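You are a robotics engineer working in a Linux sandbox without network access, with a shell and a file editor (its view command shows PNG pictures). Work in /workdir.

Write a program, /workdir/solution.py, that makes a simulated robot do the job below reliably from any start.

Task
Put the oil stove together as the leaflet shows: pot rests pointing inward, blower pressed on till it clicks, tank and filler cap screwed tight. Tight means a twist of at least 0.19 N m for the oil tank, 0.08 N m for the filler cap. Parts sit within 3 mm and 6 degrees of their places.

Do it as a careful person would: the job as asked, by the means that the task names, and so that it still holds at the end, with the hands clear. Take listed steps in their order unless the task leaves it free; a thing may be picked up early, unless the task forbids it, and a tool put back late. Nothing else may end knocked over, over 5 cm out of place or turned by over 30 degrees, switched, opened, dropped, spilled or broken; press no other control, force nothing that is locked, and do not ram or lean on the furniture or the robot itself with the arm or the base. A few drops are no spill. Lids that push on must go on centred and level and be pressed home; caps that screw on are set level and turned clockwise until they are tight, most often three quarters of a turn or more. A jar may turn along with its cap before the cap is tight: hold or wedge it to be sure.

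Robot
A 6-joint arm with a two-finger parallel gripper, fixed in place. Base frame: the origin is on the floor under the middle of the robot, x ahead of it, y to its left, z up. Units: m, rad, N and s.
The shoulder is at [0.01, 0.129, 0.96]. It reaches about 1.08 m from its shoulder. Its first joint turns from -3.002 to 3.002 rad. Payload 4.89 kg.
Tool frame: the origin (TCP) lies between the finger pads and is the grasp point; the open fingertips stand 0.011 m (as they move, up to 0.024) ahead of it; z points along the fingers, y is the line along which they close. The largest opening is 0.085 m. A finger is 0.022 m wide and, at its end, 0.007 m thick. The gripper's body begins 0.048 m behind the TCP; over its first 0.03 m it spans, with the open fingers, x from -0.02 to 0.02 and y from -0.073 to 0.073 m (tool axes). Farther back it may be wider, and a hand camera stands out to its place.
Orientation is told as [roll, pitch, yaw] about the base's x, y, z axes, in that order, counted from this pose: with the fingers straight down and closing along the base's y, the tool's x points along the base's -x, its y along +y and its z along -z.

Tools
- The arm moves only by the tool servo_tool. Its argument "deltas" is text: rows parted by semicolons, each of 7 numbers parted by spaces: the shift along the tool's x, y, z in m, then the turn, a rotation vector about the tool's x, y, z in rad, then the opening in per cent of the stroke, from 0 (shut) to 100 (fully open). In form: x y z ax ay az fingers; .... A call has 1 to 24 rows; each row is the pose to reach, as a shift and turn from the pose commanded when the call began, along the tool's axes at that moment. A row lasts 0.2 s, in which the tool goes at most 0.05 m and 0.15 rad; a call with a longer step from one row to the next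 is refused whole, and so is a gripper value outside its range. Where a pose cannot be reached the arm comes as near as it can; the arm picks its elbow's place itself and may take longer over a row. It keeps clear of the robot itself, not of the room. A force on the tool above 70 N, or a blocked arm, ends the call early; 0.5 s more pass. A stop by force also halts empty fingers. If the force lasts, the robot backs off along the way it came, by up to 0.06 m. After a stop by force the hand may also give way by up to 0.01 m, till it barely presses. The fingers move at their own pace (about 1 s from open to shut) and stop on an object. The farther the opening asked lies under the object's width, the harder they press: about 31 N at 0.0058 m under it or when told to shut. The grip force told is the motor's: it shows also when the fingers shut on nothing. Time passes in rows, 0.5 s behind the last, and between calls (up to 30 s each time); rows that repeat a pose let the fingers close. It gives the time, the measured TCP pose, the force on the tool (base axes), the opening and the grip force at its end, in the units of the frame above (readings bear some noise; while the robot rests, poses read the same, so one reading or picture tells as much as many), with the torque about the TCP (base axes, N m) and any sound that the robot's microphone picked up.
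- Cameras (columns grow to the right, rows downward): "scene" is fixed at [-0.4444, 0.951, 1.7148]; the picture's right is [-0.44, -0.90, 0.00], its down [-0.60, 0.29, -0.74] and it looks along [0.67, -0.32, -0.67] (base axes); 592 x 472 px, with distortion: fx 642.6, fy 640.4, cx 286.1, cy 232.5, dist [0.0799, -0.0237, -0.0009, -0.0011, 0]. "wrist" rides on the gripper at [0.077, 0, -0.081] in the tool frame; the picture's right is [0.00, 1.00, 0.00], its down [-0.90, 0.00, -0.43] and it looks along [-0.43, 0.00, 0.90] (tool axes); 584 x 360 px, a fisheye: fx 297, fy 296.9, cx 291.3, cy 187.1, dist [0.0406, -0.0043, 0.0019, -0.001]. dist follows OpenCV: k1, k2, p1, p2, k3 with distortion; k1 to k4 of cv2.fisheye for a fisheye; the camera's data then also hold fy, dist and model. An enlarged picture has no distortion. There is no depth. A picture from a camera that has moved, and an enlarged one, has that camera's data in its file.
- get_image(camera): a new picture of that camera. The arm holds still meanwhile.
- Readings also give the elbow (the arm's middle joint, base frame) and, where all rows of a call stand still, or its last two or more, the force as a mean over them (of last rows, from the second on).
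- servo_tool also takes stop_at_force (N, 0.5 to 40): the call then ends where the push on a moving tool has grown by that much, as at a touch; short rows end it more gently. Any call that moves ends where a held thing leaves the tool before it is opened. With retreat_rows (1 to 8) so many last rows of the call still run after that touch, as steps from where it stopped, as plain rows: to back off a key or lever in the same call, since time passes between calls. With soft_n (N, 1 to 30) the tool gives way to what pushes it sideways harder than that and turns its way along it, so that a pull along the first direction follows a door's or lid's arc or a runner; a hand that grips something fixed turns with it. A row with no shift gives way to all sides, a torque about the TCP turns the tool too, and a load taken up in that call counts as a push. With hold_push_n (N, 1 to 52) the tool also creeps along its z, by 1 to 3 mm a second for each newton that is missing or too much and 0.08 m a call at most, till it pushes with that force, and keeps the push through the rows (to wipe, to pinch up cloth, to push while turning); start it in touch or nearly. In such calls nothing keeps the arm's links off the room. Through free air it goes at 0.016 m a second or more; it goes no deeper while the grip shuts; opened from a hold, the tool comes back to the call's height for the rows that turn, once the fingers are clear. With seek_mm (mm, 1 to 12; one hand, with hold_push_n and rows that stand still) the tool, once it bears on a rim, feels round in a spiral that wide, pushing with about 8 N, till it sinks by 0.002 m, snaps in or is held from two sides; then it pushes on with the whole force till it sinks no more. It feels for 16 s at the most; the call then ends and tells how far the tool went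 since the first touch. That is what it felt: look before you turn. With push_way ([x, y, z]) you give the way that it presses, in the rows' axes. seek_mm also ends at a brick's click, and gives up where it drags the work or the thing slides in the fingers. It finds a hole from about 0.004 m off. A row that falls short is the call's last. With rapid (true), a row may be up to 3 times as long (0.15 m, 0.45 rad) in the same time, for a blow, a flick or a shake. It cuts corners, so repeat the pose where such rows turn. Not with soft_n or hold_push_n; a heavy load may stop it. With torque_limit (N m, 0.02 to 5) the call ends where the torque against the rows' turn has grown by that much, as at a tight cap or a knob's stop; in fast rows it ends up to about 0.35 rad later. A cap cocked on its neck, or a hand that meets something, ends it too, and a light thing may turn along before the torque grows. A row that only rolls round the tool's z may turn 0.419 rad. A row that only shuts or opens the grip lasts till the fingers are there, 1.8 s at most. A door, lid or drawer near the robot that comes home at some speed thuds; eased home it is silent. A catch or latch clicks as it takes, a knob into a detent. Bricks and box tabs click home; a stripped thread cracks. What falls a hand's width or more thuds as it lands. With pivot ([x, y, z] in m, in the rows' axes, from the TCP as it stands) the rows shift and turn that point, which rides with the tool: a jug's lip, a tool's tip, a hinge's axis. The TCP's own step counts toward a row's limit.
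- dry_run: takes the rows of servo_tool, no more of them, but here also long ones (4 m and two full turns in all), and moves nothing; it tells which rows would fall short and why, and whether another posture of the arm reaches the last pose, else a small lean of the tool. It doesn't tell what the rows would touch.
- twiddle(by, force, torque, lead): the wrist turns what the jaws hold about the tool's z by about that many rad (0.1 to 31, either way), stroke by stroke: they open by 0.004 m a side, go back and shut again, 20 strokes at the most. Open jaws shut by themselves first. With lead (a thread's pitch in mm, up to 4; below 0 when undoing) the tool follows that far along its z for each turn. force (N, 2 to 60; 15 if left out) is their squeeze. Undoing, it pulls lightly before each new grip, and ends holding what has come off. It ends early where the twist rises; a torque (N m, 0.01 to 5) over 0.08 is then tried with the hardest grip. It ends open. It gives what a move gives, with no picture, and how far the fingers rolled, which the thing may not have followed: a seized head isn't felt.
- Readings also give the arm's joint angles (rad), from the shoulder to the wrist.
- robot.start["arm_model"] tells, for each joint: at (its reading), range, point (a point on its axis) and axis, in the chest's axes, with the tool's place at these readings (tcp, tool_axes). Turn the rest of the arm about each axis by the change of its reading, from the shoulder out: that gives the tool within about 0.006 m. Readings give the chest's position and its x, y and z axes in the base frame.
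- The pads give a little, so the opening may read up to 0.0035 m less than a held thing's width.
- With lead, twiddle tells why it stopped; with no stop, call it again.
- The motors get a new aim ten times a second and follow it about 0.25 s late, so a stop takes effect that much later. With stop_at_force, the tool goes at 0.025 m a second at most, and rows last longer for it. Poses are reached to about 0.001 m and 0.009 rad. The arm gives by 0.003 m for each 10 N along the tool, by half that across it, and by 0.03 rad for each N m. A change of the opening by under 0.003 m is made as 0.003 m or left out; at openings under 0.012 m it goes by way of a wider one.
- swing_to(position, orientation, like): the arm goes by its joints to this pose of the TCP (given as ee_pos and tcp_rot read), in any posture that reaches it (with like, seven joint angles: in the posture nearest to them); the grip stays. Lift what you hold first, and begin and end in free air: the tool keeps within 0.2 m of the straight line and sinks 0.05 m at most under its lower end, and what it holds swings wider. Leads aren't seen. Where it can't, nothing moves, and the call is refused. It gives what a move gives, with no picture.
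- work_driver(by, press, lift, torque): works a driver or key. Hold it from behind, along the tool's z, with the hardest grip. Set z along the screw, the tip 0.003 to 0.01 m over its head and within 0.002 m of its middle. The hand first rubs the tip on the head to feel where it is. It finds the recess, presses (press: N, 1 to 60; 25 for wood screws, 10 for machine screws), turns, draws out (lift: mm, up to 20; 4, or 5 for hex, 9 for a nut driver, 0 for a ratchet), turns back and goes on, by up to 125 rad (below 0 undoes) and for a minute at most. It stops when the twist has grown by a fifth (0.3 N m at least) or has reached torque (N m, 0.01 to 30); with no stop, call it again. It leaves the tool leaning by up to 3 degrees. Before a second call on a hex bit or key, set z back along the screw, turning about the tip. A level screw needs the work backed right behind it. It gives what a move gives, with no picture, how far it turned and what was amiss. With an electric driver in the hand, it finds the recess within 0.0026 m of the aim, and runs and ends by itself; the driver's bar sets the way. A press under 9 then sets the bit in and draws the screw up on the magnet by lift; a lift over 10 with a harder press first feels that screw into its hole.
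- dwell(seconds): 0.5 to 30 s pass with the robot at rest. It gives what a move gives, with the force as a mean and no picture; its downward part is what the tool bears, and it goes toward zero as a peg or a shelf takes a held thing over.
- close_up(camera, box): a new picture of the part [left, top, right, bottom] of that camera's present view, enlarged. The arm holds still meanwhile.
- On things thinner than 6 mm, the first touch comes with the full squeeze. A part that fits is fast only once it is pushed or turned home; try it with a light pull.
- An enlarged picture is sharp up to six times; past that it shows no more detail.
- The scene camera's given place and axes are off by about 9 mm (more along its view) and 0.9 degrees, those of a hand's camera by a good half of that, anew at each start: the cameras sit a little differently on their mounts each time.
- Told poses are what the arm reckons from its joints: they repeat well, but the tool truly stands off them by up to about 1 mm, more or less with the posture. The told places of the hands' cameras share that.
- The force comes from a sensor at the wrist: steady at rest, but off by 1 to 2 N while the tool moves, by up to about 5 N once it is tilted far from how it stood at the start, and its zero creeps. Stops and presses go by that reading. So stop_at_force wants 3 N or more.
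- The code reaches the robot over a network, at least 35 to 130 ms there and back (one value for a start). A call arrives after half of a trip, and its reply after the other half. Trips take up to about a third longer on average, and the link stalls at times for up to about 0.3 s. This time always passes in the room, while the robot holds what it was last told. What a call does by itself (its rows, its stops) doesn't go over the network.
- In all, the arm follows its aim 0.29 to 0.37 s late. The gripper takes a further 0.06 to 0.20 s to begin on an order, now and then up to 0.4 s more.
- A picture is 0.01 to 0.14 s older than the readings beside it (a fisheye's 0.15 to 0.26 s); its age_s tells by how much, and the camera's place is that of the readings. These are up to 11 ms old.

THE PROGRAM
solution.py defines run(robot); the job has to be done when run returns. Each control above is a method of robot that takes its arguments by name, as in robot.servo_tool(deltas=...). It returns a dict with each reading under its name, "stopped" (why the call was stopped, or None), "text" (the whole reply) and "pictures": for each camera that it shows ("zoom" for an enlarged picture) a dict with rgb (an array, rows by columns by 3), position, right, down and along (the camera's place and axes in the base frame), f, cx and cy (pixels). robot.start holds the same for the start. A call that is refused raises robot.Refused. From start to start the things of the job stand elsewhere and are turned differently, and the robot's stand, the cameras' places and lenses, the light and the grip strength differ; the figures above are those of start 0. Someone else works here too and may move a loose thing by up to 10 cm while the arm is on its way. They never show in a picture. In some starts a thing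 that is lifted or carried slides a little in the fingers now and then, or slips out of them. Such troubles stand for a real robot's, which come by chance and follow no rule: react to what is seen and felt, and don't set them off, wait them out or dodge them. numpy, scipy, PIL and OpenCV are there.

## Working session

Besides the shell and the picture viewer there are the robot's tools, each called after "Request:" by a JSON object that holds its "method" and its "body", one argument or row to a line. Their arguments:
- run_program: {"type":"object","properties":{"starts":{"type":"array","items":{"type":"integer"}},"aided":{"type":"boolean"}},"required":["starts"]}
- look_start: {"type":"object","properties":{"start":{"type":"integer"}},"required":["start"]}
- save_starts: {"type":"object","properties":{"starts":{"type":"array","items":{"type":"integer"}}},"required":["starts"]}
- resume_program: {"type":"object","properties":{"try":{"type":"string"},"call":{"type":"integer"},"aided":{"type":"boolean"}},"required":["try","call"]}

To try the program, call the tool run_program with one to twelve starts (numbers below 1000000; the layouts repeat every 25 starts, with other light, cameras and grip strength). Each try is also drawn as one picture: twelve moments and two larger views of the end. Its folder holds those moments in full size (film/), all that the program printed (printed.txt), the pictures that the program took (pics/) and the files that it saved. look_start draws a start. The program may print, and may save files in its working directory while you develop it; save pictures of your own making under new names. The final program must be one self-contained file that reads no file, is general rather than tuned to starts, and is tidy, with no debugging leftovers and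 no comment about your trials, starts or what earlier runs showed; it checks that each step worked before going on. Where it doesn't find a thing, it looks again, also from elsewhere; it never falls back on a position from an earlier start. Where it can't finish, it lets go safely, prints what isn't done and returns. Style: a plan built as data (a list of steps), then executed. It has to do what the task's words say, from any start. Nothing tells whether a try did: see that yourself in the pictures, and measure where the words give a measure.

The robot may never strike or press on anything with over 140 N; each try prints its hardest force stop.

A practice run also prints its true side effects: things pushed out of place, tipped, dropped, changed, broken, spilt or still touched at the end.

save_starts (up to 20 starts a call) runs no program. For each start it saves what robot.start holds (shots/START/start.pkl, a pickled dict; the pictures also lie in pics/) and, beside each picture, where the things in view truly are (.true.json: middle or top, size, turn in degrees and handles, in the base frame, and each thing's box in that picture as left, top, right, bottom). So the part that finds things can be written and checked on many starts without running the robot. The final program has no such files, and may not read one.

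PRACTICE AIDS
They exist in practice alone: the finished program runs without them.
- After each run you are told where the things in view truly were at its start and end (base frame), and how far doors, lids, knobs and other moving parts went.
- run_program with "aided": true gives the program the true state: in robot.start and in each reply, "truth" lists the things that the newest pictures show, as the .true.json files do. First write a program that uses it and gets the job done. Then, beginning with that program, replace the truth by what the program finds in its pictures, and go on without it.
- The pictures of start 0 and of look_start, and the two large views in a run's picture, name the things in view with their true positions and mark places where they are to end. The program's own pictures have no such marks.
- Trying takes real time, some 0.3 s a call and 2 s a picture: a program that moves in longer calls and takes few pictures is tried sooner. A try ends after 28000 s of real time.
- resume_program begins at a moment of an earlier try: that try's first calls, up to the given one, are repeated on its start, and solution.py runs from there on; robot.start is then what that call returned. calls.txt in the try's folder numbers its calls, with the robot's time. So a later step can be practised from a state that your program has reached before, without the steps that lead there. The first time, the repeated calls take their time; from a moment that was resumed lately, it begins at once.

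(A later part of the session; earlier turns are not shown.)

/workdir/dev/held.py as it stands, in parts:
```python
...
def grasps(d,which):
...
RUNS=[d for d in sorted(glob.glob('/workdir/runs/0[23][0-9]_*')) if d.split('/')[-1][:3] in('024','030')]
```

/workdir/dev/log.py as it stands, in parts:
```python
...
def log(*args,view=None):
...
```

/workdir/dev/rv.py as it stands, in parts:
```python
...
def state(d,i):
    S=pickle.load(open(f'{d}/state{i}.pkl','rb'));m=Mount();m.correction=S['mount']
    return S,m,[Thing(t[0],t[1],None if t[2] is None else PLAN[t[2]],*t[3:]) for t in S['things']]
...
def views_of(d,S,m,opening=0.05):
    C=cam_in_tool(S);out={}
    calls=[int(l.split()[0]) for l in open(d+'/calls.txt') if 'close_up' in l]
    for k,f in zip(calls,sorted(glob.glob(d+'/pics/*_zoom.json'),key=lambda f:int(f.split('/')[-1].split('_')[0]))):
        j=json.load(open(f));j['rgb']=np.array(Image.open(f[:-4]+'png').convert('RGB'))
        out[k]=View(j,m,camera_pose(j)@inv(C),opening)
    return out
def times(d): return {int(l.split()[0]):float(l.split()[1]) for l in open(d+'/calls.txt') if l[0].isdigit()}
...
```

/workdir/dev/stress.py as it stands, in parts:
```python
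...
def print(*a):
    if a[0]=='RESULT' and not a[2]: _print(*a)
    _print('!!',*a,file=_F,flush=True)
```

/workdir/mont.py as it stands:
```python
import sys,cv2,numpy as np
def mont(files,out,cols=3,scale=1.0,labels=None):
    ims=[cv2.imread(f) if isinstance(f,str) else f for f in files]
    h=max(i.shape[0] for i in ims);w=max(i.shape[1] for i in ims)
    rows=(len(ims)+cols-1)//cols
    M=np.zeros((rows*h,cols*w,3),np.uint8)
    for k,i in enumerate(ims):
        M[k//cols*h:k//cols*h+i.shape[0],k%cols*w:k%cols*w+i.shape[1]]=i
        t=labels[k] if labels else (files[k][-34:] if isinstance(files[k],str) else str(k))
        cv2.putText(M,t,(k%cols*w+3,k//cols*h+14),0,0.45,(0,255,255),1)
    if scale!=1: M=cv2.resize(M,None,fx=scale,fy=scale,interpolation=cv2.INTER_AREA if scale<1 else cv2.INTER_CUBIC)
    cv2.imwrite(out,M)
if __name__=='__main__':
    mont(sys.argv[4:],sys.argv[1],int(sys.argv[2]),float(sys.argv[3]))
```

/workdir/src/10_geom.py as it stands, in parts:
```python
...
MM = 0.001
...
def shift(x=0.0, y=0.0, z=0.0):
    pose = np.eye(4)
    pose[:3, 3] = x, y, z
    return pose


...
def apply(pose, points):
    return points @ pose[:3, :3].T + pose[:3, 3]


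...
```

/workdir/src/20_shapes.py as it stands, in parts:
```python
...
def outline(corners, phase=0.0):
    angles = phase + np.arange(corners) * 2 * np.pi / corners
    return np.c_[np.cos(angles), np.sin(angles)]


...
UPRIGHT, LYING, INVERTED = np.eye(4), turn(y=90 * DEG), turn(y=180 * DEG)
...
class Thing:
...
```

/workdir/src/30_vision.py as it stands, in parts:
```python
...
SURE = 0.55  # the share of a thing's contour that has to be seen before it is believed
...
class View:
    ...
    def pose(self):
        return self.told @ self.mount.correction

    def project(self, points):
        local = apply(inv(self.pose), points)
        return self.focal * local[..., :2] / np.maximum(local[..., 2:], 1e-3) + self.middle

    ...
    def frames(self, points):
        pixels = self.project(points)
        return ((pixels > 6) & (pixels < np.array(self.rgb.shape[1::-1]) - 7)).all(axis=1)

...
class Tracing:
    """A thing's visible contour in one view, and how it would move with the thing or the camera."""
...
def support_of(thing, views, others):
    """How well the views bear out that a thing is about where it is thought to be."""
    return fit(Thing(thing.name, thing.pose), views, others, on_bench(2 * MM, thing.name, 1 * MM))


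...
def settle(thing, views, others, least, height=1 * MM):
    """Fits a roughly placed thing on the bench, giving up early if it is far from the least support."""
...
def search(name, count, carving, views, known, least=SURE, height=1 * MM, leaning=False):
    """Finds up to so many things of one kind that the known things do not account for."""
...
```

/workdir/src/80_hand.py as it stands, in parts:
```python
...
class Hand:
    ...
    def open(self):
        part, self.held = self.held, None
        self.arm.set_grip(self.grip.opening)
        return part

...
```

View /workdir/v/a.png

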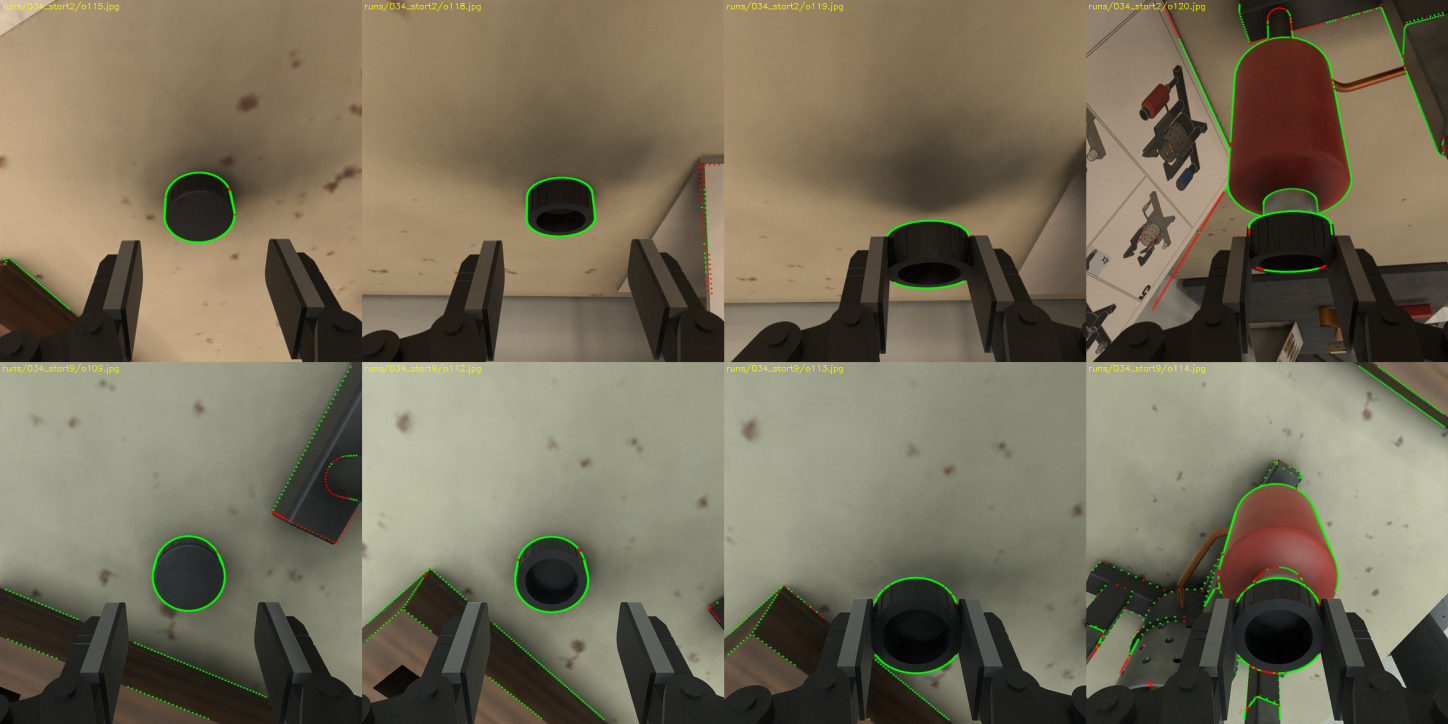

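```bash
cd /workdir && cat dev/rv.py dev/held.py dev/sub.py dev/e7.py; ls runs/034_start2 | grep -v '^o[0-9]' ; ls runs/034_start2/pics | tail -5; cat tq.py
```

```text
# offline helper: views and states of a run
exec(open('/workdir/load.py').read())
import json,re
from PIL import Image
def state(d,i):
    S=pickle.load(open(f'{d}/state{i}.pkl','rb'));m=Mount();m.correction=S['mount']
    return S,m,[Thing(t[0],t[1],None if t[2] is None else PLAN[t[2]],*t[3:]) for t in S['things']]
def cam_in_tool(S):
    st=S['start'];p=shift(*st['ee_pos']);p[:3,:3]=Rotation.from_euler('xyz',st['tcp_rot']).as_matrix()
    return inv(p@FINGERS_DOWN)@camera_pose(st['pictures']['wrist'])
def views_of(d,S,m,opening=0.05):
    C=cam_in_tool(S);out={}
    calls=[int(l.split()[0]) for l in open(d+'/calls.txt') if 'close_up' in l]
    for k,f in zip(calls,sorted(glob.glob(d+'/pics/*_zoom.json'),key=lambda f:int(f.split('/')[-1].split('_')[0]))):
        j=json.load(open(f));j['rgb']=np.array(Image.open(f[:-4]+'png').convert('RGB'))
        out[k]=View(j,m,camera_pose(j)@inv(C),opening)
    return out
def times(d): return {int(l.split()[0]):float(l.split()[1]) for l in open(d+'/calls.txt') if l[0].isdigit()}
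def steps(d): return [float(l.split(':')[-1]) if ':' in l else float(l.split()[-1]) for l in open(d+'/log.txt') if l.startswith('==')]
# recorded first grasps: (run, step, name, source, tool, loose view, held views)
exec(open('/workdir/dev/rv.py').read())
def P(txt):
    t,r=re.match(r'<(.*?) mm (.*?) deg>',txt).groups();return shift(*np.array(t.split(),float)*MM)@turn(*np.array(r.split(),float)*DEG)
def grasps(d,which):
    L=open(d+'/log.txt').read().split('\n');t=times(d);S,m,T=state(d,0);V=None
    heads=[i for i,l in enumerate(L) if l.startswith('==') and 'inspect' not in l]
    for si,i in enumerate(heads[:10]):
        if PLAN[si].part not in which or not L[i+1].startswith('move'): continue
        blk=[l for l in L[i+2:i+8] if not l.startswith(('confirm','gripped'))]
        if not(blk[0].startswith('loose') and blk[1].startswith('held')): continue
        src,tool,goal=[P(x) for x in re.findall(r'<.*?>',L[i+1])];t0=float(L[i].split()[-1])
        g=min(GRIPS[PLAN[si].part],key=lambda g:sum(gap(g.tool,tool)))
        if V is None: V=views_of(d,S,m,0.05)
        ks=[k for k in sorted(V) if t[k]>t0+1][:3];vs=[V[k] for k in ks]
        vs[0].fingers=hand_spheres(round(g.opening,3))[0]
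        for v in vs[1:]: v.fingers=hand_spheres(round(g.width,3))[0]
        yield si,PLAN[si].part,src,g,vs
RUNS=[d for d in sorted(glob.glob('/workdir/runs/0[23][0-9]_*')) if d.split('/')[-1][:3] in('024','030')]
def sub(p,a,b):
    s=open('/workdir/src/'+p).read();assert a in s,(p,a);open('/workdir/src/'+p,'w').write(s.replace(a,b,1))
def between(p,a,z,b):
    s=open('/workdir/src/'+p).read();i=s.index(a);j=s.index(z,i) if z else len(s);open('/workdir/src/'+p,'w').write(s[:i]+b+s[j:])

def run(robot):
    global TRIES;TRIES=3
    RUN,I=@ARGS@
    job=restore(robot,'/workdir/runs/%s/state%d.pkl'%(RUN,I))
    job.unchecked=set();step=PLAN[I]
    for p in job.bench.named(step.part):
        if not p.step: job.bench.things.remove(p)
    point=job.arm.pose[:3,3];job.let_go(step)
    job.eyes.look_for_things(point,step.part,job.free_seats(step))
    print(job.do(step))
calls.txt
film
film.png
log.txt
pics
printed.txt
solution.py
state0.pkl
state1.pkl
state2.pkl
state3.pkl
state4.pkl
state5.pkl
state6.pkl
state7.pkl
state8.pkl
state9.pkl
trace.txt
984_zoom.png
995_zoom.json
995_zoom.png
998_zoom.json
998_zoom.png
# planner coverage for fallen parts
import sys
src=open('tp.py').read().split("if __name__")[0];exec(src)
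import os;ROLL=os.environ.get('ROLL')
def trial(s,si,ri,rng):
    j=make(s);B=j.bench;step=PLAN[si];base=B.named('base')[0]
    stove,seat=stove_before(step,base)
    for t,st in zip(stove[1:],PLAN):
        B.things.remove([x for x in B.named(t.name) if not x.step][0]);t.step=st;B.things.append(t)
    p=[x for x in B.named(step.part) if not x.step][0];o=p.centre.copy()
    for _ in range(200):
        xy=o[:2]+(base.centre[:2]-o[:2])*rng.uniform(0,.6)+rng.normal(0,.06,2)
        p.pose=shift(*xy,.74)@turn(z=rng.uniform(0,6.28))@stance(p.name,RESTING[p.name][ri])
        if B.room(spheres_at(p.pose[None]+shift(z=.0)*0,p.shape.spheres)+[0,0,0,0],B.besides(p))[0]>-1e-4 and min(t.shape.distances(apply(inv(t.pose),apply(p.pose,p.shape.skin)),1).min() for t in B.besides(p))>2*MM and norm(B.inner-xy,axis=1).min()<.05: break
    if ROLL:
        d=base.centre[:2]-xy;d/=norm(d)
        for _ in range(100):
            q=shift(*d*.002)@p.pose
            if min(t.shape.distances(apply(inv(t.pose),apply(q,p.shape.skin)),.01).min() for t in B.besides(p))<2*MM: break
            p.pose=q
    tk=j.planner.takes(p,p.pose);r='notake' if not tk else 'noplan'
    for c in (0,1,2):
        if tk and j.planner.next_move(p,tk,j.free_seats(step),step,(c,)): r=str(c);break
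    return r,norm(p.centre[:2]-B.kinematics.origin[:2]),j,p
if __name__=='__main__':
  for si in map(int,sys.argv[2:]):
    for ri in range(1,len(RESTING[PLAN[si].part])):
        out=[];t0=time.time()
        for k in range(int(sys.argv[1])):
            r,d,_,_=trial((k*7+ri)%25,si,ri,np.random.default_rng(k+100*ri));out.append(r if len(r)==1 else '%s(%d:%.2f)'%(r,k,d))
        print(PLAN[si].part,(rotation_vector(RESTING[PLAN[si].part][ri])/DEG).round(),' '.join(out),'%.0fs'%(time.time()-t0),flush=True)
```

```bash
cd /workdir && cat load.py; cat > t20.py <<'E'
exec(open('/workdir/dev/held.py').read())
def report(tag,pose,v):
    out=[]
    for p in (pose,pose@shift(0,0,15*MM)@INVERTED):
        t=Thing('cap',p);s=settle(t,[v],[],SURE,0.4*MM);n=len(Tracing(t,v,[],500).points);out+=[round(s,2),n]
    t=Thing('cap',pose);settle(t,[v],[],SURE,0.4*MM)
    def tone(r):
        px=v.project(apply(t.pose,np.c_[outline(24)*r*MM,np.full(24,15*MM)]))
        return np.median(v.light[np.int32(px[:,1]),np.int32(px[:,0])].sum(axis=1))
    print(tag,out,'ratio %.2f %.2f'%(tone(10)/tone(14.5),tone(5)/tone(14.5)),int(tone(14.5)),flush=True)
for d in RUNS+sorted(glob.glob('runs/034*')):
    try:
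        for si,name,src,g,vs in grasps(d,['cap']): report(d[-11:],src,vs[0])
    except Exception as e: print(d,repr(e)[:80])
for d,pos in (('runs/034_start2',(910,574.5,740.5)),('runs/034_start9',(704.1,169.1,740.2))):
    S,m,T=state(d,0);V=views_of(d,S,m,0.05);pose=shift(*np.array(pos)*MM)
    t=times(d);t0=[float(l.split()[-1]) for l in open(d+'/log.txt') if l.startswith('== filler')][0]
    for k,v in V.items():
        if t[k]>t0 and v.frames(pose[None,:3,3])[0] and norm(v.pose[:3,3]-pose[:3,3])<.4:
            if support_of(Thing('cap',pose),[v],[])>.6: report('%s %d %.2f'%(d[-7:],k,norm(v.pose[:3,3]-pose[:3,3])),pose,v)
E
timeout 550 python t20.py
```

```text
import glob,pickle,time
for f in sorted(glob.glob('/workdir/src/*.py')): exec(compile(open(f).read(),f,'exec'))
np.set_printoptions(precision=4,suppress=True,linewidth=200)
from mont import mont
NAMES={'stove base':'base','air riser':'riser','brass burner head':'head','flame sleeve':'sleeve','pot rest':'pot rest','battery blower':'blower','oil tank':'tank','filler cap':'cap','pot rest block':'block','leaflet':'leaflet'}
def true_things(tr):
    out=[]
    for t in tr:
        n=NAMES[t['name']];yaw=t['yaw']*DEG+np.pi*(n=='pot rest')
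        if n=='leaflet': out.append(Thing(n,shift(*t['centre'][:2],0.74)@turn(z=yaw+np.pi/2)@shift(-.0945)));continue
        out.append(Thing(n,shift(*t['centre'][:2],0.74)@turn(z=yaw)@shift(-SHAPES[n].centre[0])@stance(n,LYING if t['tilt']>45 else UPRIGHT)))
    return out
def draw(view,things,others=None):
    im=view.rgb[...,::-1].copy()
    for t in things:
        tr=Tracing(t,view,[o for o in (others or things) if o is not t],400)
        if len(tr.points)<3: continue
        tr.update(np.eye(4));off,st=tr.match(2.)
        for p,o,s in zip(tr.pixels,off,st): cv2.circle(im,tuple(np.round(p*16).astype(int)),14,(0,255,0) if abs(o)<1.5 and s>.2 else (0,0,255),-1,cv2.LINE_AA,4)
    return im
024_start27 [0.97, 396, 0.47, 444] ratio 1.03 1.03 4610
024_start37 [0.99, 396, 0.47, 446] ratio 0.95 0.91 2115
024_start43 [1.0, 392, 0.51, 432] ratio 1.01 0.98 4349
024_start44 [0.99, 396, 0.48, 439] ratio 0.94 0.89 6463
030_start50 [0.99, 396, 0.49, 446] ratio 0.94 0.97 6651
030_start53 [0.97, 396, 0.48, 446] ratio 0.91 0.76 2532
030_start56 [0.98, 396, 0.48, 446] ratio 0.92 0.70 2234
030_start61 [1.0, 396, 0.5, 448] ratio 0.93 0.96 6951
034_start13 [0.95, 396, 0.44, 446] ratio 0.92 0.87 3954
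034_start17 [0.99, 396, 0.49, 446] ratio 1.07 1.03 4018
/034_start2 [0.98, 402, 0.47, 442] ratio 1.00 0.98 2693
/034_start9 [0.99, 396, 0.54, 449] ratio 0.95 1.02 4383
_start2 789 0.17 [1.0, 389, 0.88, 422] ratio 0.06 0.03 3037
_start9 732 0.34 [1.0, 396, 0.97, 454] ratio 0.35 0.65 13931
_start9 735 0.33 [1.0, 396, 0.95, 450] ratio 0.23 0.50 7449
_start9 738 0.35 [0.86, 396, 0.92, 450] ratio 0.41 0.78 23313
_start9 741 0.36 [1.0, 396, 0.96, 445] ratio 0.03 0.31 17115
_start9 745 0.17 [0.97, 396, 0.79, 445] ratio 0.09 0.40 4208
```

```bash
cd /workdir && grep -v -e ^gripped -e ^confirm -e ^snug -e ^pull runs/034_start3/log.txt | awk '/DROP head/{f=1} f' | head -60 | cut -c1-165; grep -n 'travel' runs/034_start3/trace.txt | awk '{print}' | grep -v 'err \[[-0-9.e ]*\] 0\.[0-9]deg' | head -5 | cut -c1-300
```

```text
DROP head 25 30 <579.9 500.9 847.6 mm -0.1 0.2 33.4 deg>
   truth [('brass burner head', [0.598, 0.498, 0.792], 34.0, 92)]
!! burner head into the riser: the head was dropped on purpose
found head False
missing ['head'] #13
on seat? 0.295 <4.3 2.4 -0.8 mm 0.9 0.3 -1.8 deg> #14
found head False
missing ['head'] #15
found head True
missing ['head'] #16
!! burner head into the riser: the head is not to be seen
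found head False
missing ['head'] #17
on seat? 0.2902 <5.0 2.7 -1.0 mm 2.6 -1.2 0.2 deg> #18
found head False
missing ['head'] #19
found head True
missing ['head'] #20
!! burner head into the riser: the head is not to be seen
found head False
missing ['head'] #21
on seat? 0.2922 <4.2 2.1 -0.6 mm 0.1 0.2 -0.3 deg> #22
found head False
missing ['head'] #23
found head True
missing ['head'] #24
!! burner head into the riser: the head is not to be seen
found head False
missing ['head'] #25
on seat? 0.3228 <4.4 2.1 -1.7 mm 0.4 0.9 0.8 deg> #26
found head False
missing ['head'] #27
found head True
missing ['head'] #28
!! burner head into the riser: the head is not to be seen
!! RESULT burner head  False
== flame sleeve into the bowl : 685.8
move True <420.4 855.4 739.7 mm -0.1 -0.1 -82.4 deg> <-0.0 -43.5 105.8 mm 180.0 -0.0 0.0 deg> <598.6 469.5 771.7 mm -0.0 -0.0 -149.5 deg>
loose 0.8289 <-0.3 -0.1 0.1 mm 0.0 0.1 -3.5 deg> #29
held [0.969 0.967 0.967 0.967] <-0.3 -0.1 0.2 mm -0.5 0.1 -0.0 deg> #30
DROP sleeve 9 33 <443.7 802.7 881.3 mm -0.5 0.4 -91.8 deg>
   truth [('flame sleeve', [0.301, 0.796, 0.785], 91.0, 90)]
!! flame sleeve into the bowl: the sleeve was dropped on purpose
found sleeve False <247.5 795.4 784.0 mm -0.5 90.0 0.5 deg>
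found head False
missing ['head'] #31
found head False
missing ['head'] #32
found head True
missing ['head'] #33
move True <355.5 796.7 783.9 mm 119.0 -14.9 -118.9 deg> <-7.0 42.3 116.4 mm 0.0 140.0 0.0 deg> <598.6 469.4 771.6 mm -0.0 0.0 30.5 deg>
loose 0.8887 <-0.2 -0.0 0.0 mm -0.1 0.0 -0.0 deg> #34
held [0.156 0.225 0.428 0.193 0.174 0.162 0.127 0.124 0.00375 0.172 0.0292 0.258] <10.5 0.1 5.7 mm -0.1 14.8 0.1 deg> #35
replanned True <-7.7 42.3 125.9 mm -0.0 125.2 -0.1 deg> <598.6 469.4 771.6 mm -0.0 0.0 30.5 deg>
!! flame sleeve into the bowl: the arm was held up on its way (None)
!! flame sleeve into the bowl: the arm was held up on its way (None)
held [0.306 0.278 0.658 0.488] <-12.6 -0.6 -4.5 mm 0.3 -26.4 -0.1 deg> #36
put down -0.001056 [0 -0.3 -1.8]
found head False
missing ['head'] #37
178:: 835.0 travel _stress 51  <565.9 502.9 960.6 mm -33.2 119.6 17.3 deg> err [-4.66 0.856 17.1] 2.1deg [-6.2 5.8 30] [0.03 0 0.13] 0.004 
179:: 839.8 travel _stress 19  <575.9 358.9 874.8 mm -32.7 123.7 16.4 deg> err [0.392 -2.8 -15.6] 1.9deg [1.2 -0.4 -3] [0.08 0.43 0.13] 0.004 
```

```bash
cd /workdir && python mont.py v/a.png 4 0.62 runs/034_start3/o0{14,18,34,35,36}.jpg;  grep -v -e ^gripped -e ^confirm -e ^snug -e ^pull -e 'found head' -e "^missing \['head'\]" runs/034_start3/log.txt | awk '/DROP blower/{f=1} f' | head -50 | cut -c1-165
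```

```text
DROP blower 9 42 <355.8 465.2 915.3 mm -94.2 49.1 93.6 deg>
   truth [('battery blower', [0.472, 0.039, 0.042], -108.0, 0)]
!! blower pressed onto the spigot: the blower was dropped on purpose
found blower False
missing ['blower', 'head'] #88
on seat? 0.1841 <1.2 0.6 -1.8 mm -4.7 -0.2 0.5 deg> #89
found blower False
missing ['blower', 'head'] #90
found blower True
missing ['blower', 'head'] #91
!! blower pressed onto the spigot: the blower is not to be seen
found blower False
missing ['blower', 'head'] #92
on seat? 0.1658 <0.8 0.6 -0.9 mm -1.0 1.4 0.3 deg> #93
found blower False
missing ['blower', 'head'] #94
found blower True
missing ['blower', 'head'] #95
!! blower pressed onto the spigot: the blower is not to be seen
found blower False
missing ['blower', 'head'] #96
on seat? 0.1429 <-1.5 0.1 -0.1 mm 2.5 1.6 -0.1 deg> #97
found blower False
missing ['blower', 'head'] #98
found blower True
missing ['blower', 'head'] #99
!! blower pressed onto the spigot: the blower is not to be seen
found blower False
missing ['blower', 'head'] #100
on seat? 0.1387 <0.4 -0.4 2.3 mm 3.0 -1.7 -0.0 deg> #101
found blower False
missing ['blower', 'head'] #102
found blower True
missing ['blower', 'head'] #103
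!! blower pressed onto the spigot: the blower is not to be seen
!! RESULT blower press False
== oil tank screwed onto the valve : 1986.0
move True <261.9 707.3 767.2 mm 104.7 37.1 -104.7 deg> <-6.2 0.0 74.8 mm 0.0 150.0 0.0 deg> <716.3 353.8 834.5 mm -0.0 -0.0 165.5 deg>
loose 0.8817 <-0.3 -0.2 0.4 mm -0.1 0.0 -0.0 deg> #104
held [0.981 0.957 0.952 0.952] <-0.1 0.1 0.6 mm 0.0 0.1 0.0 deg> #105
DROP tank 49 63 <707.4 408.7 971.0 mm -15.2 1.1 173.4 deg>
   truth [('oil tank', [0.715, 0.439, 0.791], -4.0, 10)]
!! oil tank screwed onto the valve: the tank was dropped on purpose
found tank False
found blower False
missing ['tank', 'blower', 'head'] #106
on seat? 0.1715 <0.5 0.8 -4.6 mm -0.2 1.1 -1.3 deg> #107
found tank False
found blower False
missing ['tank', 'blower', 'head'] #108
```

View /workdir/v/a.png

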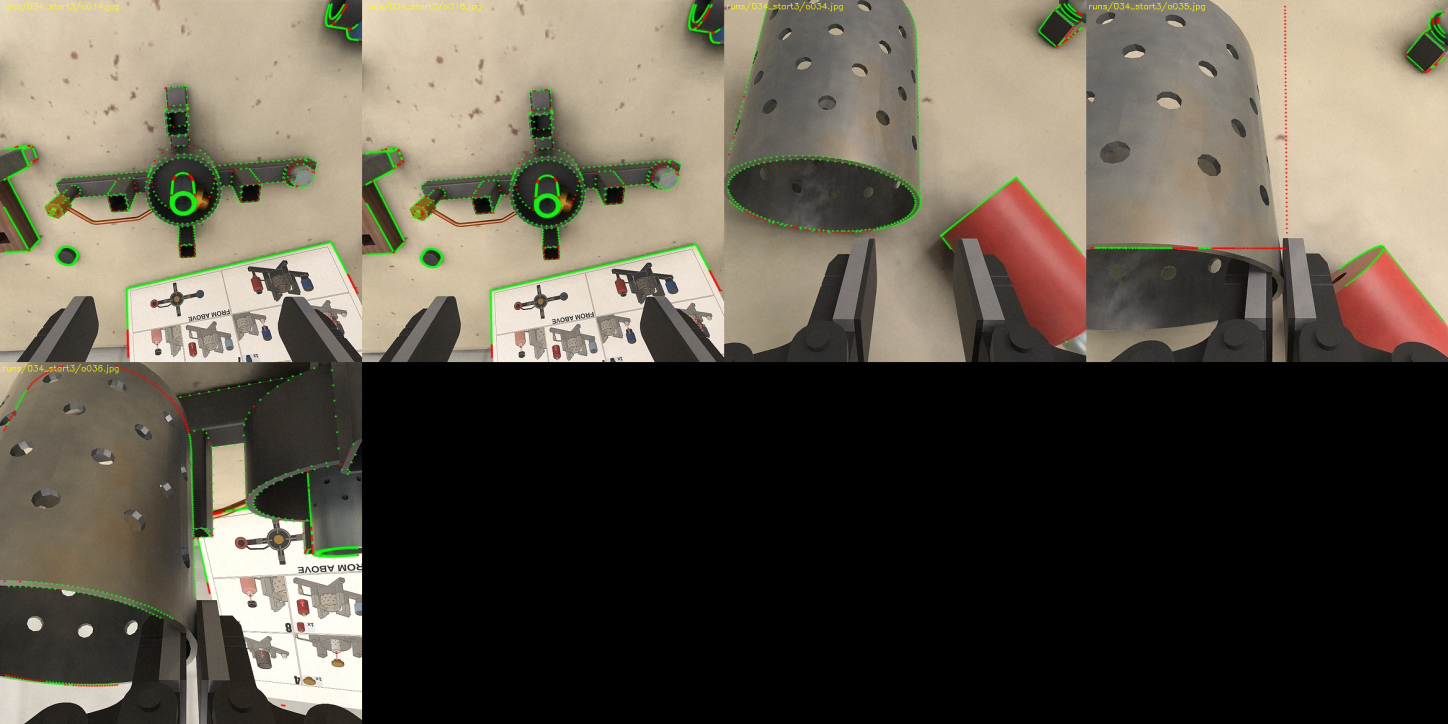

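```bash
cd /workdir && for s in 2 9 13 17 20; do echo "--$s"; awk '/DROP sleeve/{f=1} /^== pot/{f=0} f' runs/034_start$s/log.txt | grep -e ^move -e ^held -e ^replan -e '^!!' -e truth -e '^put' -e '^seated'| cut -c1-150; done; echo; grep -e ^move -e ^held -e ^replan runs/031_start54/log.txt | cut -c1-150; grep -h '^lost' runs/0[23]*/log.txt | cut -c1-120
```

```text
--2
   truth [('flame sleeve', [0.532, 0.749, 0.785], -120.0, 90)]
!! flame sleeve into the bowl: the sleeve was dropped on purpose
!! flame sleeve into the bowl: the sleeve is not to be seen
move True <582.6 730.9 783.8 mm -109.7 22.4 105.9 deg> <-7.0 42.3 116.4 mm 0.0 140.0 0.0 deg> <512.2 555.0 771.3 mm -0.0 0.1 37.5 deg>
held [0.0308 0.276 0.422 0.673] <-3.4 -0.8 0.1 mm 0.5 -12.6 -0.2 deg> #31
held [0.0648 0.0917 0.82 0.856] <1.1 0.3 -1.0 mm 0.1 -18.9 -0.0 deg> #32
held [0.145 0.252 0.866 0.866] <1.5 -0.4 -1.1 mm -2.5 -13.1 0.1 deg> #33
replanned True <0.5 43.6 114.9 mm -0.2 -175.2 2.8 deg> <512.2 555.0 771.3 mm -0.0 0.1 37.5 deg>
held [0.868 0.872 0.872 0.872] <0.2 0.2 0.3 mm -0.2 -0.1 0.2 deg> #34
seated sleeve [0.903 0.904] <0.1 0.3 -0.2 mm 0.1 -0.0 -0.1 deg> #37
!! RESULT flame sleeve True
--9
   truth [('flame sleeve', [0.651, 0.618, 0.785], -46.0, 90)]
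!! flame sleeve into the bowl: the sleeve was dropped on purpose
move True <690.8 655.2 784.2 mm 100.6 12.3 -80.9 deg> <-8.4 42.3 115.0 mm 0.0 130.0 0.0 deg> <595.9 397.4 771.5 mm 0.0 0.0 29.9 deg>
held [0.042 0.156 0.105 0.215 0.171 0.104 0.00327 0.0704 0.0667 0.0435 0.0254 0.0685] <7.5 0.1 -9.3 mm 0.0 -1.3 0.0 deg> #28
!! flame sleeve into the bowl: the sleeve is not in the fingers as it should be
held [0.0744 0.183 0.225 0.275 0.242 0.142 0.0159 0.0649 0.0743 0.0469 0.0791 0.237] <15.2 -1.6 -6.0 mm 0.2 12.6 -0.7 deg> #29
put down 0.01746 [-0.1 -0.7 -3.5]
move True <642.8 681.5 783.8 mm 83.6 43.2 -50.8 deg> <-8.4 42.3 115.0 mm 0.0 130.0 0.0 deg> <596.0 397.5 771.6 mm 0.0 -0.0 29.9 deg>
held [0.144 0.346 0.369 0.35 0.315 0.248 0.0442 0.17 0.0308 0.0762 0.101 0.163] <3.8 -0.0 3.4 mm 0.2 2.4 -0.3 deg> #36
held [0.26 0.985 0.981 0.982] <-2.0 -0.8 -0.9 mm 0.3 -7.5 -0.3 deg> #37
held [0.959 0.975 0.963 0.963] <-0.0 0.3 -0.1 mm -0.1 0.0 0.1 deg> #39
seated sleeve [0.911 0.905] <0.7 0.1 -0.1 mm -0.0 0.0 0.1 deg> #42
!! RESULT flame sleeve True
--13
   truth [('flame sleeve', [0.467, 0.788, 0.785], 48.0, 90)]
!! flame sleeve into the bowl: the sleeve was dropped on purpose
move True <427.0 823.4 784.3 mm 43.0 79.8 -20.9 deg> <-8.4 43.5 110.6 mm 0.0 150.0 0.0 deg> <559.9 574.0 771.6 mm -0.0 0.1 45.0 deg>
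held [0.856 0.927 0.928 0.928] <1.6 1.1 -1.1 mm 0.9 -0.2 -0.4 deg> #26
held [0.899 0.92 0.923 0.923] <0.5 0.4 0.7 mm -0.2 -0.1 0.3 deg> #27
held [0.903 0.882 0.884 0.896] <-0.1 -0.2 -0.1 mm 0.0 -0.0 0.1 deg> #29
seated sleeve [0.864 0.859] <-0.2 0.0 -0.1 mm 0.0 -0.1 -0.2 deg> #32
!! RESULT flame sleeve True
--17
   truth [('flame sleeve', [0.785, -0.537, 0.784], -44.0, 90)]
!! flame sleeve into the bowl: the sleeve was dropped on purpose
move True <747.0 -576.6 783.2 mm -98.3 -57.7 -109.9 deg> <7.0 -42.3 116.4 mm -169.1 0.0 61.6 deg> <547.0 -341.3 771.9 mm 0.1 0.0 130.1 deg>
held [0.23 0.386 0.897 0.896] <-0.7 -0.1 2.2 mm -1.0 -12.3 0.5 deg> #30
held [0.107 0.154 0.411 0.406 0.47 0.388 0.318 0.382 0.347 0.381 0.368 0.402] <-11.4 -0.0 -15.3 mm -0.0 14.7 0.0 deg> #31
replanned True <7.7 -42.5 98.8 mm -167.0 -0.3 64.4 deg> <547.0 -341.3 771.9 mm 0.1 -0.0 175.1 deg>
!! flame sleeve into the bowl: the sleeve slipped out of the fingers
move True <748.7 -544.0 739.6 mm 0.1 -0.0 133.2 deg> <-0.0 -43.5 112.8 mm 180.0 -0.0 0.0 deg> <547.0 -341.3 771.9 mm 0.1 0.0 130.1 deg>
held [0.809 0.815 0.813 0.812] <-0.2 0.2 -1.0 mm -0.7 -0.1 -0.0 deg> #34
held [0.94 0.94 0.942 0.942] <-0.3 -0.1 0.2 mm -0.1 0.0 -0.1 deg> #35
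seated sleeve [0.944 0.947] <-0.1 -0.2 -0.2 mm -0.0 0.1 -0.1 deg> #38
!! RESULT flame sleeve True
--20
   truth [('flame sleeve', [0.547, 0.613, 0.785], -60.0, 90)]
!! flame sleeve into the bowl: the sleeve was dropped on purpose
move False <592.7 640.7 785.0 mm 24.0 -87.7 23.9 deg> <8.4 42.3 115.0 mm -0.0 -130.0 -0.0 deg> <486.0 624.7 740.1 mm 0.0 0.0 120.0 deg>
held [0.194 0.649 0.627 0.628 0.622 0.282 0.293 0.345 0.26 0.304 0.112 0.222] <6.6 -0.8 -2.6 mm 0.0 0.0 0.1 deg> #20
held [0.661 0.677 0.679 0.671] <0.0 -0.4 -0.0 mm 0.0 0.0 0.0 deg> #21
put down 0.01442 [1.9 -0.8 -2]
!! flame sleeve into the bowl: the sleeve is not as it was
move True <490.7 596.7 740.1 mm -0.0 0.0 46.7 deg> <0.0 43.5 105.8 mm 0.0 180.0 0.0 deg> <473.3 448.5 772.3 mm -0.0 0.0 45.5 deg>
held [0.883 0.887 0.884 0.884] <-0.0 -0.2 0.2 mm -0.5 0.2 -0.1 deg> #27
held [0.918 0.915 0.915 0.914] <0.5 0.3 -0.1 mm 0.0 0.0 0.2 deg> #28
seated sleeve [0.88 0.88] <0.7 -0.3 -0.3 mm -0.0 -0.1 0.1 deg> #31
!! RESULT flame sleeve True

move True <9.9 835.5 783.3 mm 32.2 85.7 -32.2 deg> <-8.4 43.5 110.6 mm 0.0 150.0 0.0 deg> <579.9 467.0 771.0 mm 0.0 0.1 31.0 deg>
held [0.239 0.227 0.782 0.706] <0.4 -0.6 -2.1 mm 0.7 -16.8 -0.2 deg> #3
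held [0.327 0.849 0.85 0.849] <0.2 0.5 -0.4 mm 0.1 -3.7 -0.1 deg> #4
replanned True <-3.0 43.5 109.8 mm 0.2 170.5 1.1 deg> <579.9 467.0 771.0 mm 0.0 0.1 31.0 deg>
held [0.903 0.902 0.898 0.898] <0.8 0.5 0.2 mm -0.3 -0.0 0.3 deg> #5
held [0.882 0.888 0.885 0.884] <0.3 0.2 0.0 mm -0.0 0.0 -0.0 deg> #7
lost <235.6 730.1 860.0 mm 47.9 80.7 -48.0 deg> stopped in row 5: the held thing left the tool; the commanded pose is no
lost <325.6 636.1 843.3 mm 44.7 38.7 -1.7 deg> stopped in row 20: the held thing left the tool; the commanded pose is no
lost <608.5 -448.9 926.9 mm 0.5 0.2 57.4 deg> stopped in row 9: the held thing left the tool; the commanded pose is now 
lost <449.8 478.2 849.3 mm -0.3 0.2 39.5 deg> stopped in row 10: the held thing left the tool; the commanded pose is now
lost <846.3 354.1 831.8 mm -0.2 -0.3 92.4 deg> stopped in row 5: the held thing left the tool; the commanded pose is now
lost <743.9 568.1 925.6 mm -0.6 0.3 105.5 deg> stopped in row 1: the held thing left the tool; the commanded pose is now
lost <196.8 700.9 877.3 mm 0.8 0.3 72.7 deg> stopped in row 9: the held thing left the tool; the commanded pose is now t
lost <378.4 636.5 794.0 mm -14.4 -8.5 74.2 deg> stopped in row 5: the held thing left the tool; the commanded pose is no
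lost <388.1 785.6 882.3 mm 45.3 -81.2 44.9 deg> stopped in row 7: the held thing left the tool; the commanded pose is no
lost <357.4 764.8 849.3 mm 24.8 -35.6 -37.3 deg> stopped in row 4: the held thing left the tool; the commanded pose is n
lost <275.6 912.5 1015.0 mm 51.2 48.0 -20.0 deg> stopped in row 11: the held thing left the tool; the commanded pose is 
lost <764.9 -566.9 941.1 mm -101.5 -58.0 -109.0 deg> stopped in row 6: the held thing left the tool; the commanded pose 
lost <408.4 645.2 949.2 mm -0.0 0.0 64.2 deg> stopped in row 13: the held thing left the tool; the commanded pose is now
```

```bash
cd /workdir && grep -v -e ^gripped -e ^snug -e ^pull -e 'found head' -e 'found blower' -e "^missing" runs/034_start3/log.txt | awk '/DROP tank/{f=1} f' | head -30 | cut -c1-165; for f in runs/0[23]*/log.txt; do awk -v f=$f '/^==/{s=$2" "$3} /^lost/{print f,s}' $f; done
```

```text
DROP tank 49 63 <707.4 408.7 971.0 mm -15.2 1.1 173.4 deg>
   truth [('oil tank', [0.715, 0.439, 0.791], -4.0, 10)]
!! oil tank screwed onto the valve: the tank was dropped on purpose
found tank False
on seat? 0.1715 <0.5 0.8 -4.6 mm -0.2 1.1 -1.3 deg> #107
found tank False
found tank True <708.7 434.9 743.9 mm -6.5 6.7 -20.4 deg>
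move True <708.7 434.9 743.9 mm 7.6 9.7 144.2 deg> <0.0 0.0 57.5 mm 0.0 180.0 0.0 deg> <716.3 353.8 834.5 mm 0.0 0.0 -179.5 deg>
confirm tank [0.924 0.209]
loose 0.9237 <0.5 -0.0 -0.4 mm -0.0 -0.2 -1.1 deg> #110
!! oil tank screwed onto the valve: the fingers met something on the way to the tank
move True <708.2 435.1 743.6 mm -7.4 6.0 -36.5 deg> <0.0 0.0 76.5 mm 0.0 180.0 0.0 deg> <716.5 353.9 834.6 mm 0.0 0.0 -179.5 deg>
confirm tank [0.886 0.175]
loose 0.8855 <0.6 0.2 -0.2 mm -0.4 -1.1 7.0 deg> #114
!! oil tank screwed onto the valve: the fingers met something on the way to the tank
move True <708.9 434.9 743.3 mm 7.3 10.4 150.1 deg> <0.0 0.0 57.5 mm 0.0 180.0 0.0 deg> <716.5 354.2 834.6 mm 0.0 0.0 -179.4 deg>
confirm tank [0.926 0.231]
loose 0.9262 <0.6 0.1 0.1 mm 0.1 -0.0 -0.1 deg> #118
!! oil tank screwed onto the valve: the fingers met something on the way to the tank
move True <708.3 435.2 743.4 mm 7.4 10.5 149.9 deg> <0.0 0.0 57.5 mm 0.0 180.0 0.0 deg> <716.4 353.9 834.6 mm 0.0 0.1 -179.5 deg>
confirm tank [0.932 0.23]
loose 0.9317 <-0.3 0.1 0.4 mm 0.1 -0.0 0.0 deg> #122
!! oil tank screwed onto the valve: the fingers met something on the way to the tank
!! RESULT oil tank scr False
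== inspect : 2543.6
carrier [0.804 0.801 0.804] 274 <0.1 0.0 0.0 mm -0.0 -0.0 -0.0 deg> #123
seated pot rest [0.885 0.886] <0.3 -0.4 0.0 mm -0.3 -0.2 -0.3 deg> #124
carrier [0.797 0.799 0.799] 330 <0.0 -0.0 -0.0 mm -0.0 0.0 -0.0 deg> #125
seated pot rest [0.883 0.886] <0.5 0.5 -0.0 mm 0.0 -0.1 0.0 deg> #126
carrier [0.804 0.805 0.805] 276 <-0.0 -0.0 -0.0 mm -0.0 -0.0 -0.0 deg> #127
runs/024_start27/log.txt blower pressed
runs/024_start27/log.txt blower pressed
runs/024_start37/log.txt filler cap
runs/024_start44/log.txt burner head
runs/024_start44/log.txt pot rest
runs/024_start44/log.txt filler cap
runs/030_start54/log.txt flame sleeve
runs/030_start61/log.txt oil tank
runs/030_start63/log.txt oil tank
runs/030_start63/log.txt oil tank
runs/030_start63/log.txt oil tank
runs/034_start17/log.txt flame sleeve
runs/034_start9/log.txt oil tank
```

```bash
cd /workdir && for f in runs/024_start{27,37,44} runs/030_start{54,61,63} runs/034_start9; do echo $f; grep -A2 '^lost' $f/log.txt | grep -v '^--' | sed 's/stopped in row//; s/the held thing left the tool; the commanded pose is now the measured one//' | cut -c1-150; done; grep 'creep take' runs/034_start3/trace.txt | tail -5 | cut -c1-250; python mont.py v/a.png 4 0.62 runs/034_start3/o1{10,14,18}.jpg
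```

```text
runs/024_start27
lost <235.6 730.1 860.0 mm 47.9 80.7 -48.0 deg>  5:  0.0444 
!! blower pressed onto the spigot: the blower slipped out of the fingers
found blower <251.6 771.3 766.5 mm 52.4 78.5 -52.4 deg>
lost <325.6 636.1 843.3 mm 44.7 38.7 -1.7 deg>  20:  0.044 
!! blower pressed onto the spigot: the blower slipped out of the fingers
found blower <165.5 935.1 765.5 mm 44.9 81.6 -45.0 deg>
runs/024_start37
lost <608.5 -448.9 926.9 mm 0.5 0.2 57.4 deg>  9:  0.0235 heard: snap
!! filler cap screwed onto the tank: the cap slipped out of the fingers
found cap
runs/024_start44
lost <449.8 478.2 849.3 mm -0.3 0.2 39.5 deg>  10:  0.03 heard: thud
!! burner head into the riser: the head slipped out of the fingers
found head <390.2 497.5 747.6 mm 21.7 51.0 -42.5 deg>
lost <846.3 354.1 831.8 mm -0.2 -0.3 92.4 deg>  5:  0.0152 heard: thud
!! pot rest 3 into a socket, fin inward: the pot rest slipped out of the fingers
found pot rest <848.5 357.4 739.3 mm -0.0 -0.1 87.5 deg>
lost <743.9 568.1 925.6 mm -0.6 0.3 105.5 deg>  1:  0.0246 heard: snap
!! filler cap screwed onto the tank: the cap slipped out of the fingers
found cap
runs/030_start54
lost <196.8 700.9 877.3 mm 0.8 0.3 72.7 deg>  9:  0 heard: thud
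!! flame sleeve into the bowl: the sleeve slipped out of the fingers
found sleeve <91.3 764.4 783.4 mm -103.4 38.8 103.3 deg>
runs/030_start61
lost <378.4 636.5 794.0 mm -14.4 -8.5 74.2 deg>  5:  0.0455 heard: snap
!! oil tank screwed onto the valve: the tank slipped out of the fingers
found tank <539.1 587.6 767.5 mm 81.4 60.5 -81.4 deg>
runs/030_start63
lost <388.1 785.6 882.3 mm 45.3 -81.2 44.9 deg>  7:  0.0461 heard: snap
!! oil tank screwed onto the valve: the tank slipped out of the fingers
found tank <468.6 839.2 768.2 mm 94.1 49.1 -94.1 deg>
lost <357.4 764.8 849.3 mm 24.8 -35.6 -37.3 deg>  4:  0.0461 heard: snap
!! oil tank screwed onto the valve: the tank slipped out of the fingers
found tank <137.9 924.6 768.7 mm 59.8 74.9 -59.7 deg>
lost <275.6 912.5 1015.0 mm 51.2 48.0 -20.0 deg>  11:  0.0461 heard: snapheard: thud
!! oil tank screwed onto the valve: the tank slipped out of the fingers
found tank <622.8 954.8 768.4 mm -12.1 89.4 12.1 deg>
runs/034_start9
lost <408.4 645.2 949.2 mm -0.0 0.0 64.2 deg>  13:  0.0463 heard: snapheard: thud
!! oil tank screwed onto the valve: the tank slipped out of the fingers
found tank False <394.0 654.0 739.0 mm 0.1 0.0 -2.6 deg>
: 2001.4 creep take 11 {'stop_at_force': 6} <203.4 659.9 773.5 mm -132.9 -47.3 -77.1 deg> err [-0.0174 -0.175 -0.209] 0.2deg [0.5 -0.7 0.7] [-0.04 0.08 0.15] 0.0724 
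: 2171.5 creep take 15 {'stop_at_force': 6} <718.6 442.2 822.2 mm 163.8 -54.2 -9.0 deg> err [2.52 1.97 21.9] 0.2deg [-3.3 -2.2 -0.7] [0.11 -0.18 -0.06] 0.0724 stopped in row 13: the force on the tool changed by as much as was asked; the commanded pos
: 2295.6 creep take 11 {'stop_at_force': 6} <719.2 443.9 827.6 mm -44.3 -168.6 12.3 deg> err [0.834 0.938 8.89] 0.4deg [-0.7 -0.4 2.9] [0.12 -0.22 0.03] 0.0724 stopped in row 11: the force on the tool changed by as much as was asked; the commanded po
: 2419.4 creep take 15 {'stop_at_force': 6} <719.1 443.9 827.4 mm 166.1 -43.8 -8.0 deg> err [3.6 2.68 27.3] 0.3deg [-1.5 0.7 2.3] [-0.04 -0.21 0.02] 0.0724 stopped in row 12: the force on the tool changed by as much as was asked; the commanded pose n
: 2534.8 creep take 15 {'stop_at_force': 6} <719.4 444.6 827.5 mm 166.1 -43.7 -8.4 deg> err [3.59 3.53 27] 0.2deg [-0.2 0.5 3] [0.03 -0.09 0.02] 0.0724 stopped in row 12: the force on the tool changed by as much as was asked; the commanded pose now l
```

View /workdir/v/a.png

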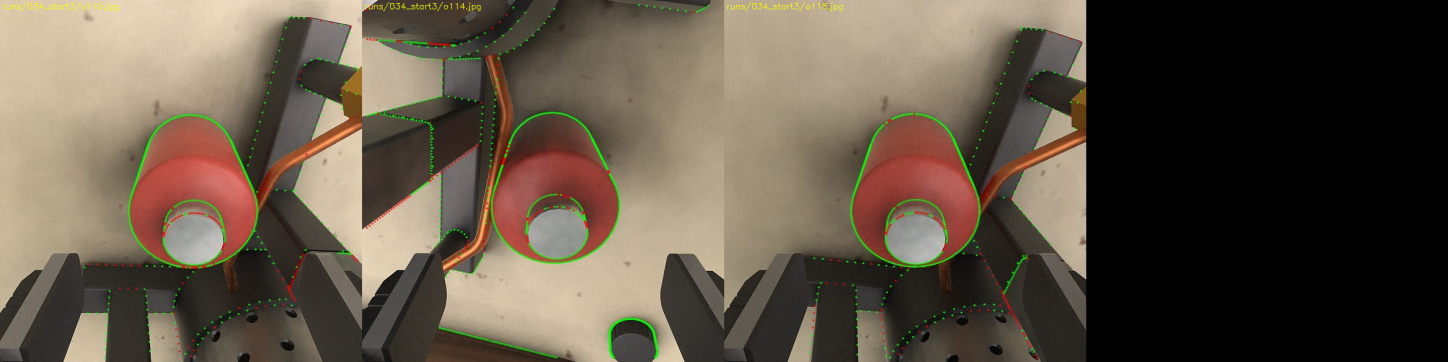

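```bash
cd /workdir && cat > t21.py <<'E'
import glob,re,collections,numpy as np
A=collections.defaultdict(list);B=collections.defaultdict(list)
for f in glob.glob('runs/03[0-4]*/log.txt'):
    part=None;first=False
    for l in open(f):
        if l.startswith('=='): part=' '.join(l.split()[1:3])
        if l.startswith('gripped'): first=True
        if l.startswith('held'):
            s=max(map(float,re.search(r'\[(.*?)\]',l).group(1).split()));(A if first else B)[part].append(s);first=False
for k in A: print(k,len(A[k]),np.sort(A[k])[:8].round(2),'|',len(B[k]),np.sort(B[k])[:8].round(2))
E
python t21.py; cat tp.py
```

```text
air riser 22 [0.33 0.83 0.85 0.86 0.88 0.89 0.89 0.92] | 20 [0.7  0.72 0.77 0.82 0.83 0.83 0.84 0.85]
burner head 19 [0.76 0.79 0.89 0.9  0.93 0.94 0.95 0.95] | 19 [0.76 0.77 0.81 0.84 0.86 0.91 0.92 0.93]
flame sleeve 27 [0.22 0.37 0.43 0.47 0.65 0.67 0.78 0.82] | 28 [0.2  0.28 0.47 0.66 0.68 0.84 0.85 0.86]
pot rest 78 [0.72 0.72 0.79 0.8  0.81 0.81 0.81 0.82] | 96 [0.66 0.76 0.78 0.78 0.79 0.79 0.8  0.8 ]
blower pressed 23 [0.42 0.52 0.74 0.77 0.78 0.82 0.84 0.85] | 21 [0.4  0.74 0.8  0.81 0.82 0.83 0.85 0.86]
oil tank 27 [0.85 0.86 0.86 0.87 0.9  0.93 0.93 0.94] | 27 [0.8  0.8  0.81 0.82 0.83 0.84 0.85 0.86]
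filler cap 21 [0.8  0.97 0.97 0.98 0.98 0.98 0.98 0.98] | 90 [0.79 0.8  0.8  0.81 0.81 0.81 0.82 0.82]
exec(open('/workdir/load.py').read())
import json,sys
def log(*a,**k): pass
def save(*a): pass
def clock(j): return ''
def tail(j): return ''
class R:
    Refused=KeyError
class FE:
    def __getattr__(s,n): return lambda *a,**k: True
def make(s):
    S=pickle.load(open(f'shots/{s}/start.pkl','rb'));r=R();r.start=S;j=Job(r);B=j.bench;j.eyes=FE();j.txt=[];j.rows=0
    tr={}
    for f in glob.glob(f'shots/{s}/**/*.true.json',recursive=True):
        t=json.load(open(f));t=t if isinstance(t,list) else t['things']
        for x in t: tr[(x['name'],tuple(x['centre']))]=x
    B.things=true_things(tr.values())
    xy=np.array([t.centre[:2] for t in B.things]);h=cv2.convexHull(xy.astype(np.float32))
    B.inner=np.array([p for p in itertools.product(np.arange(-1,1,.02),repeat=2) if cv2.pointPolygonTest(h,p,False)>0])
    def follow(poses,**o):
        a,w=B.kinematics.solve(np.array(poses))
        if not w.all() and ((a[:,4]>2.54).any() or (a[:,2]<.05).any() or (abs(a[:,5])>2.95).any()): j.txt.append('OUT:'+sys._getframe(2).f_code.co_name+sys._getframe(3).f_code.co_name)
        j.arm.pose=poses[-1];j.arm.opening=j.hand.grip.width if j.hand.held else j.arm.grip;j.arm.heard='snap';j.rows+=len(poses)
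    j.arm.follow=follow;j.hand.pull_holds=lambda h:True;j.hand.twist_on=lambda p:0
    w=j.hand.wring;j.hand.wring=lambda *a:w(*a) or True
    j.hand.tighten=lambda *a:j.hand.open() and 1
    g=j.grasp
    def grasp(part,m):
        tl=lambda p:int(round(np.arccos(np.clip(-(p@m.grip.tool)[2,2],-1,1))/DEG))
        j.txt.append('%s%d>%d%s%s'%(part.name[:2],tl(m.source),tl(m.goal),'(%d)'%(m.stroke/DEG) if m.stroke else '','|' if m.final else ','));g(part,m);j.goal=m.goal
    j.grasp=grasp
    def seated(part,carrier,seat,views): part.pose=carrier.pose@seat;return True
    j.eyes.see_seated=seated
    return j
if __name__=='__main__':
  TRIES=2
  for s in map(int,sys.argv[1:]):
    j=make(s);t0=time.time();ok=[j.do(st) for st in PLAN];j.finish()
    print(s,all(ok),' '.join(j.txt),j.rows,'%.0fs'%(time.time()-t0),flush=True)
```

```bash
cd /workdir && grep -n -B4 -A5 -e 'held \[0.[0-5][0-9]* 0.[0-5][0-9]* 0.[0-5][0-9]* 0.[0-5]' runs/03[0-4]*/log.txt | grep -v -e confirm -e gripped | awk -F'log.txt' '{print $1 $2}' | grep -i -A7 -e 'blower pressed' -e '== air' | cut -c6-190 | head -50; grep -l . runs/03[0-4]*/log.txt | while read f; do awk -v f=$f '/^==/{s=$2} /^held/{gsub(/[][]/," ");m=0;for(i=2;i<=NF&&$i!~/</;i++) if($i>m)m=$i; if(m<0.6&&s!="flame") print f,s,m,$NF}' $f; done
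```

```text
034_start20/-205-!! blower pressed onto the spigot: the blower is not in the fingers as it should be
034_start20/:206:held [0.342 0.389 0.4 0.399 0.35 0.399 0.116 0.191 0.274 0.198 0.32 0.119] <-0.0 0.0 0.2 mm 0.1 -0.1 0.3 deg> #83
034_start20/-207-put down 0.02111 [-0.2 -1.1 -1.5]
034_start20/-208-found riser False
034_start20/-209-missing ['riser'] #84
034_start20/-210-found riser False
034_start20/-211-missing ['riser'] #85

runs/030_start54/log.txt air 0.331 #3
runs/034_start20/log.txt blower 0.425 #82
runs/034_start20/log.txt blower 0.4 #83
runs/034_start20/log.txt blower 0.517 #88
```

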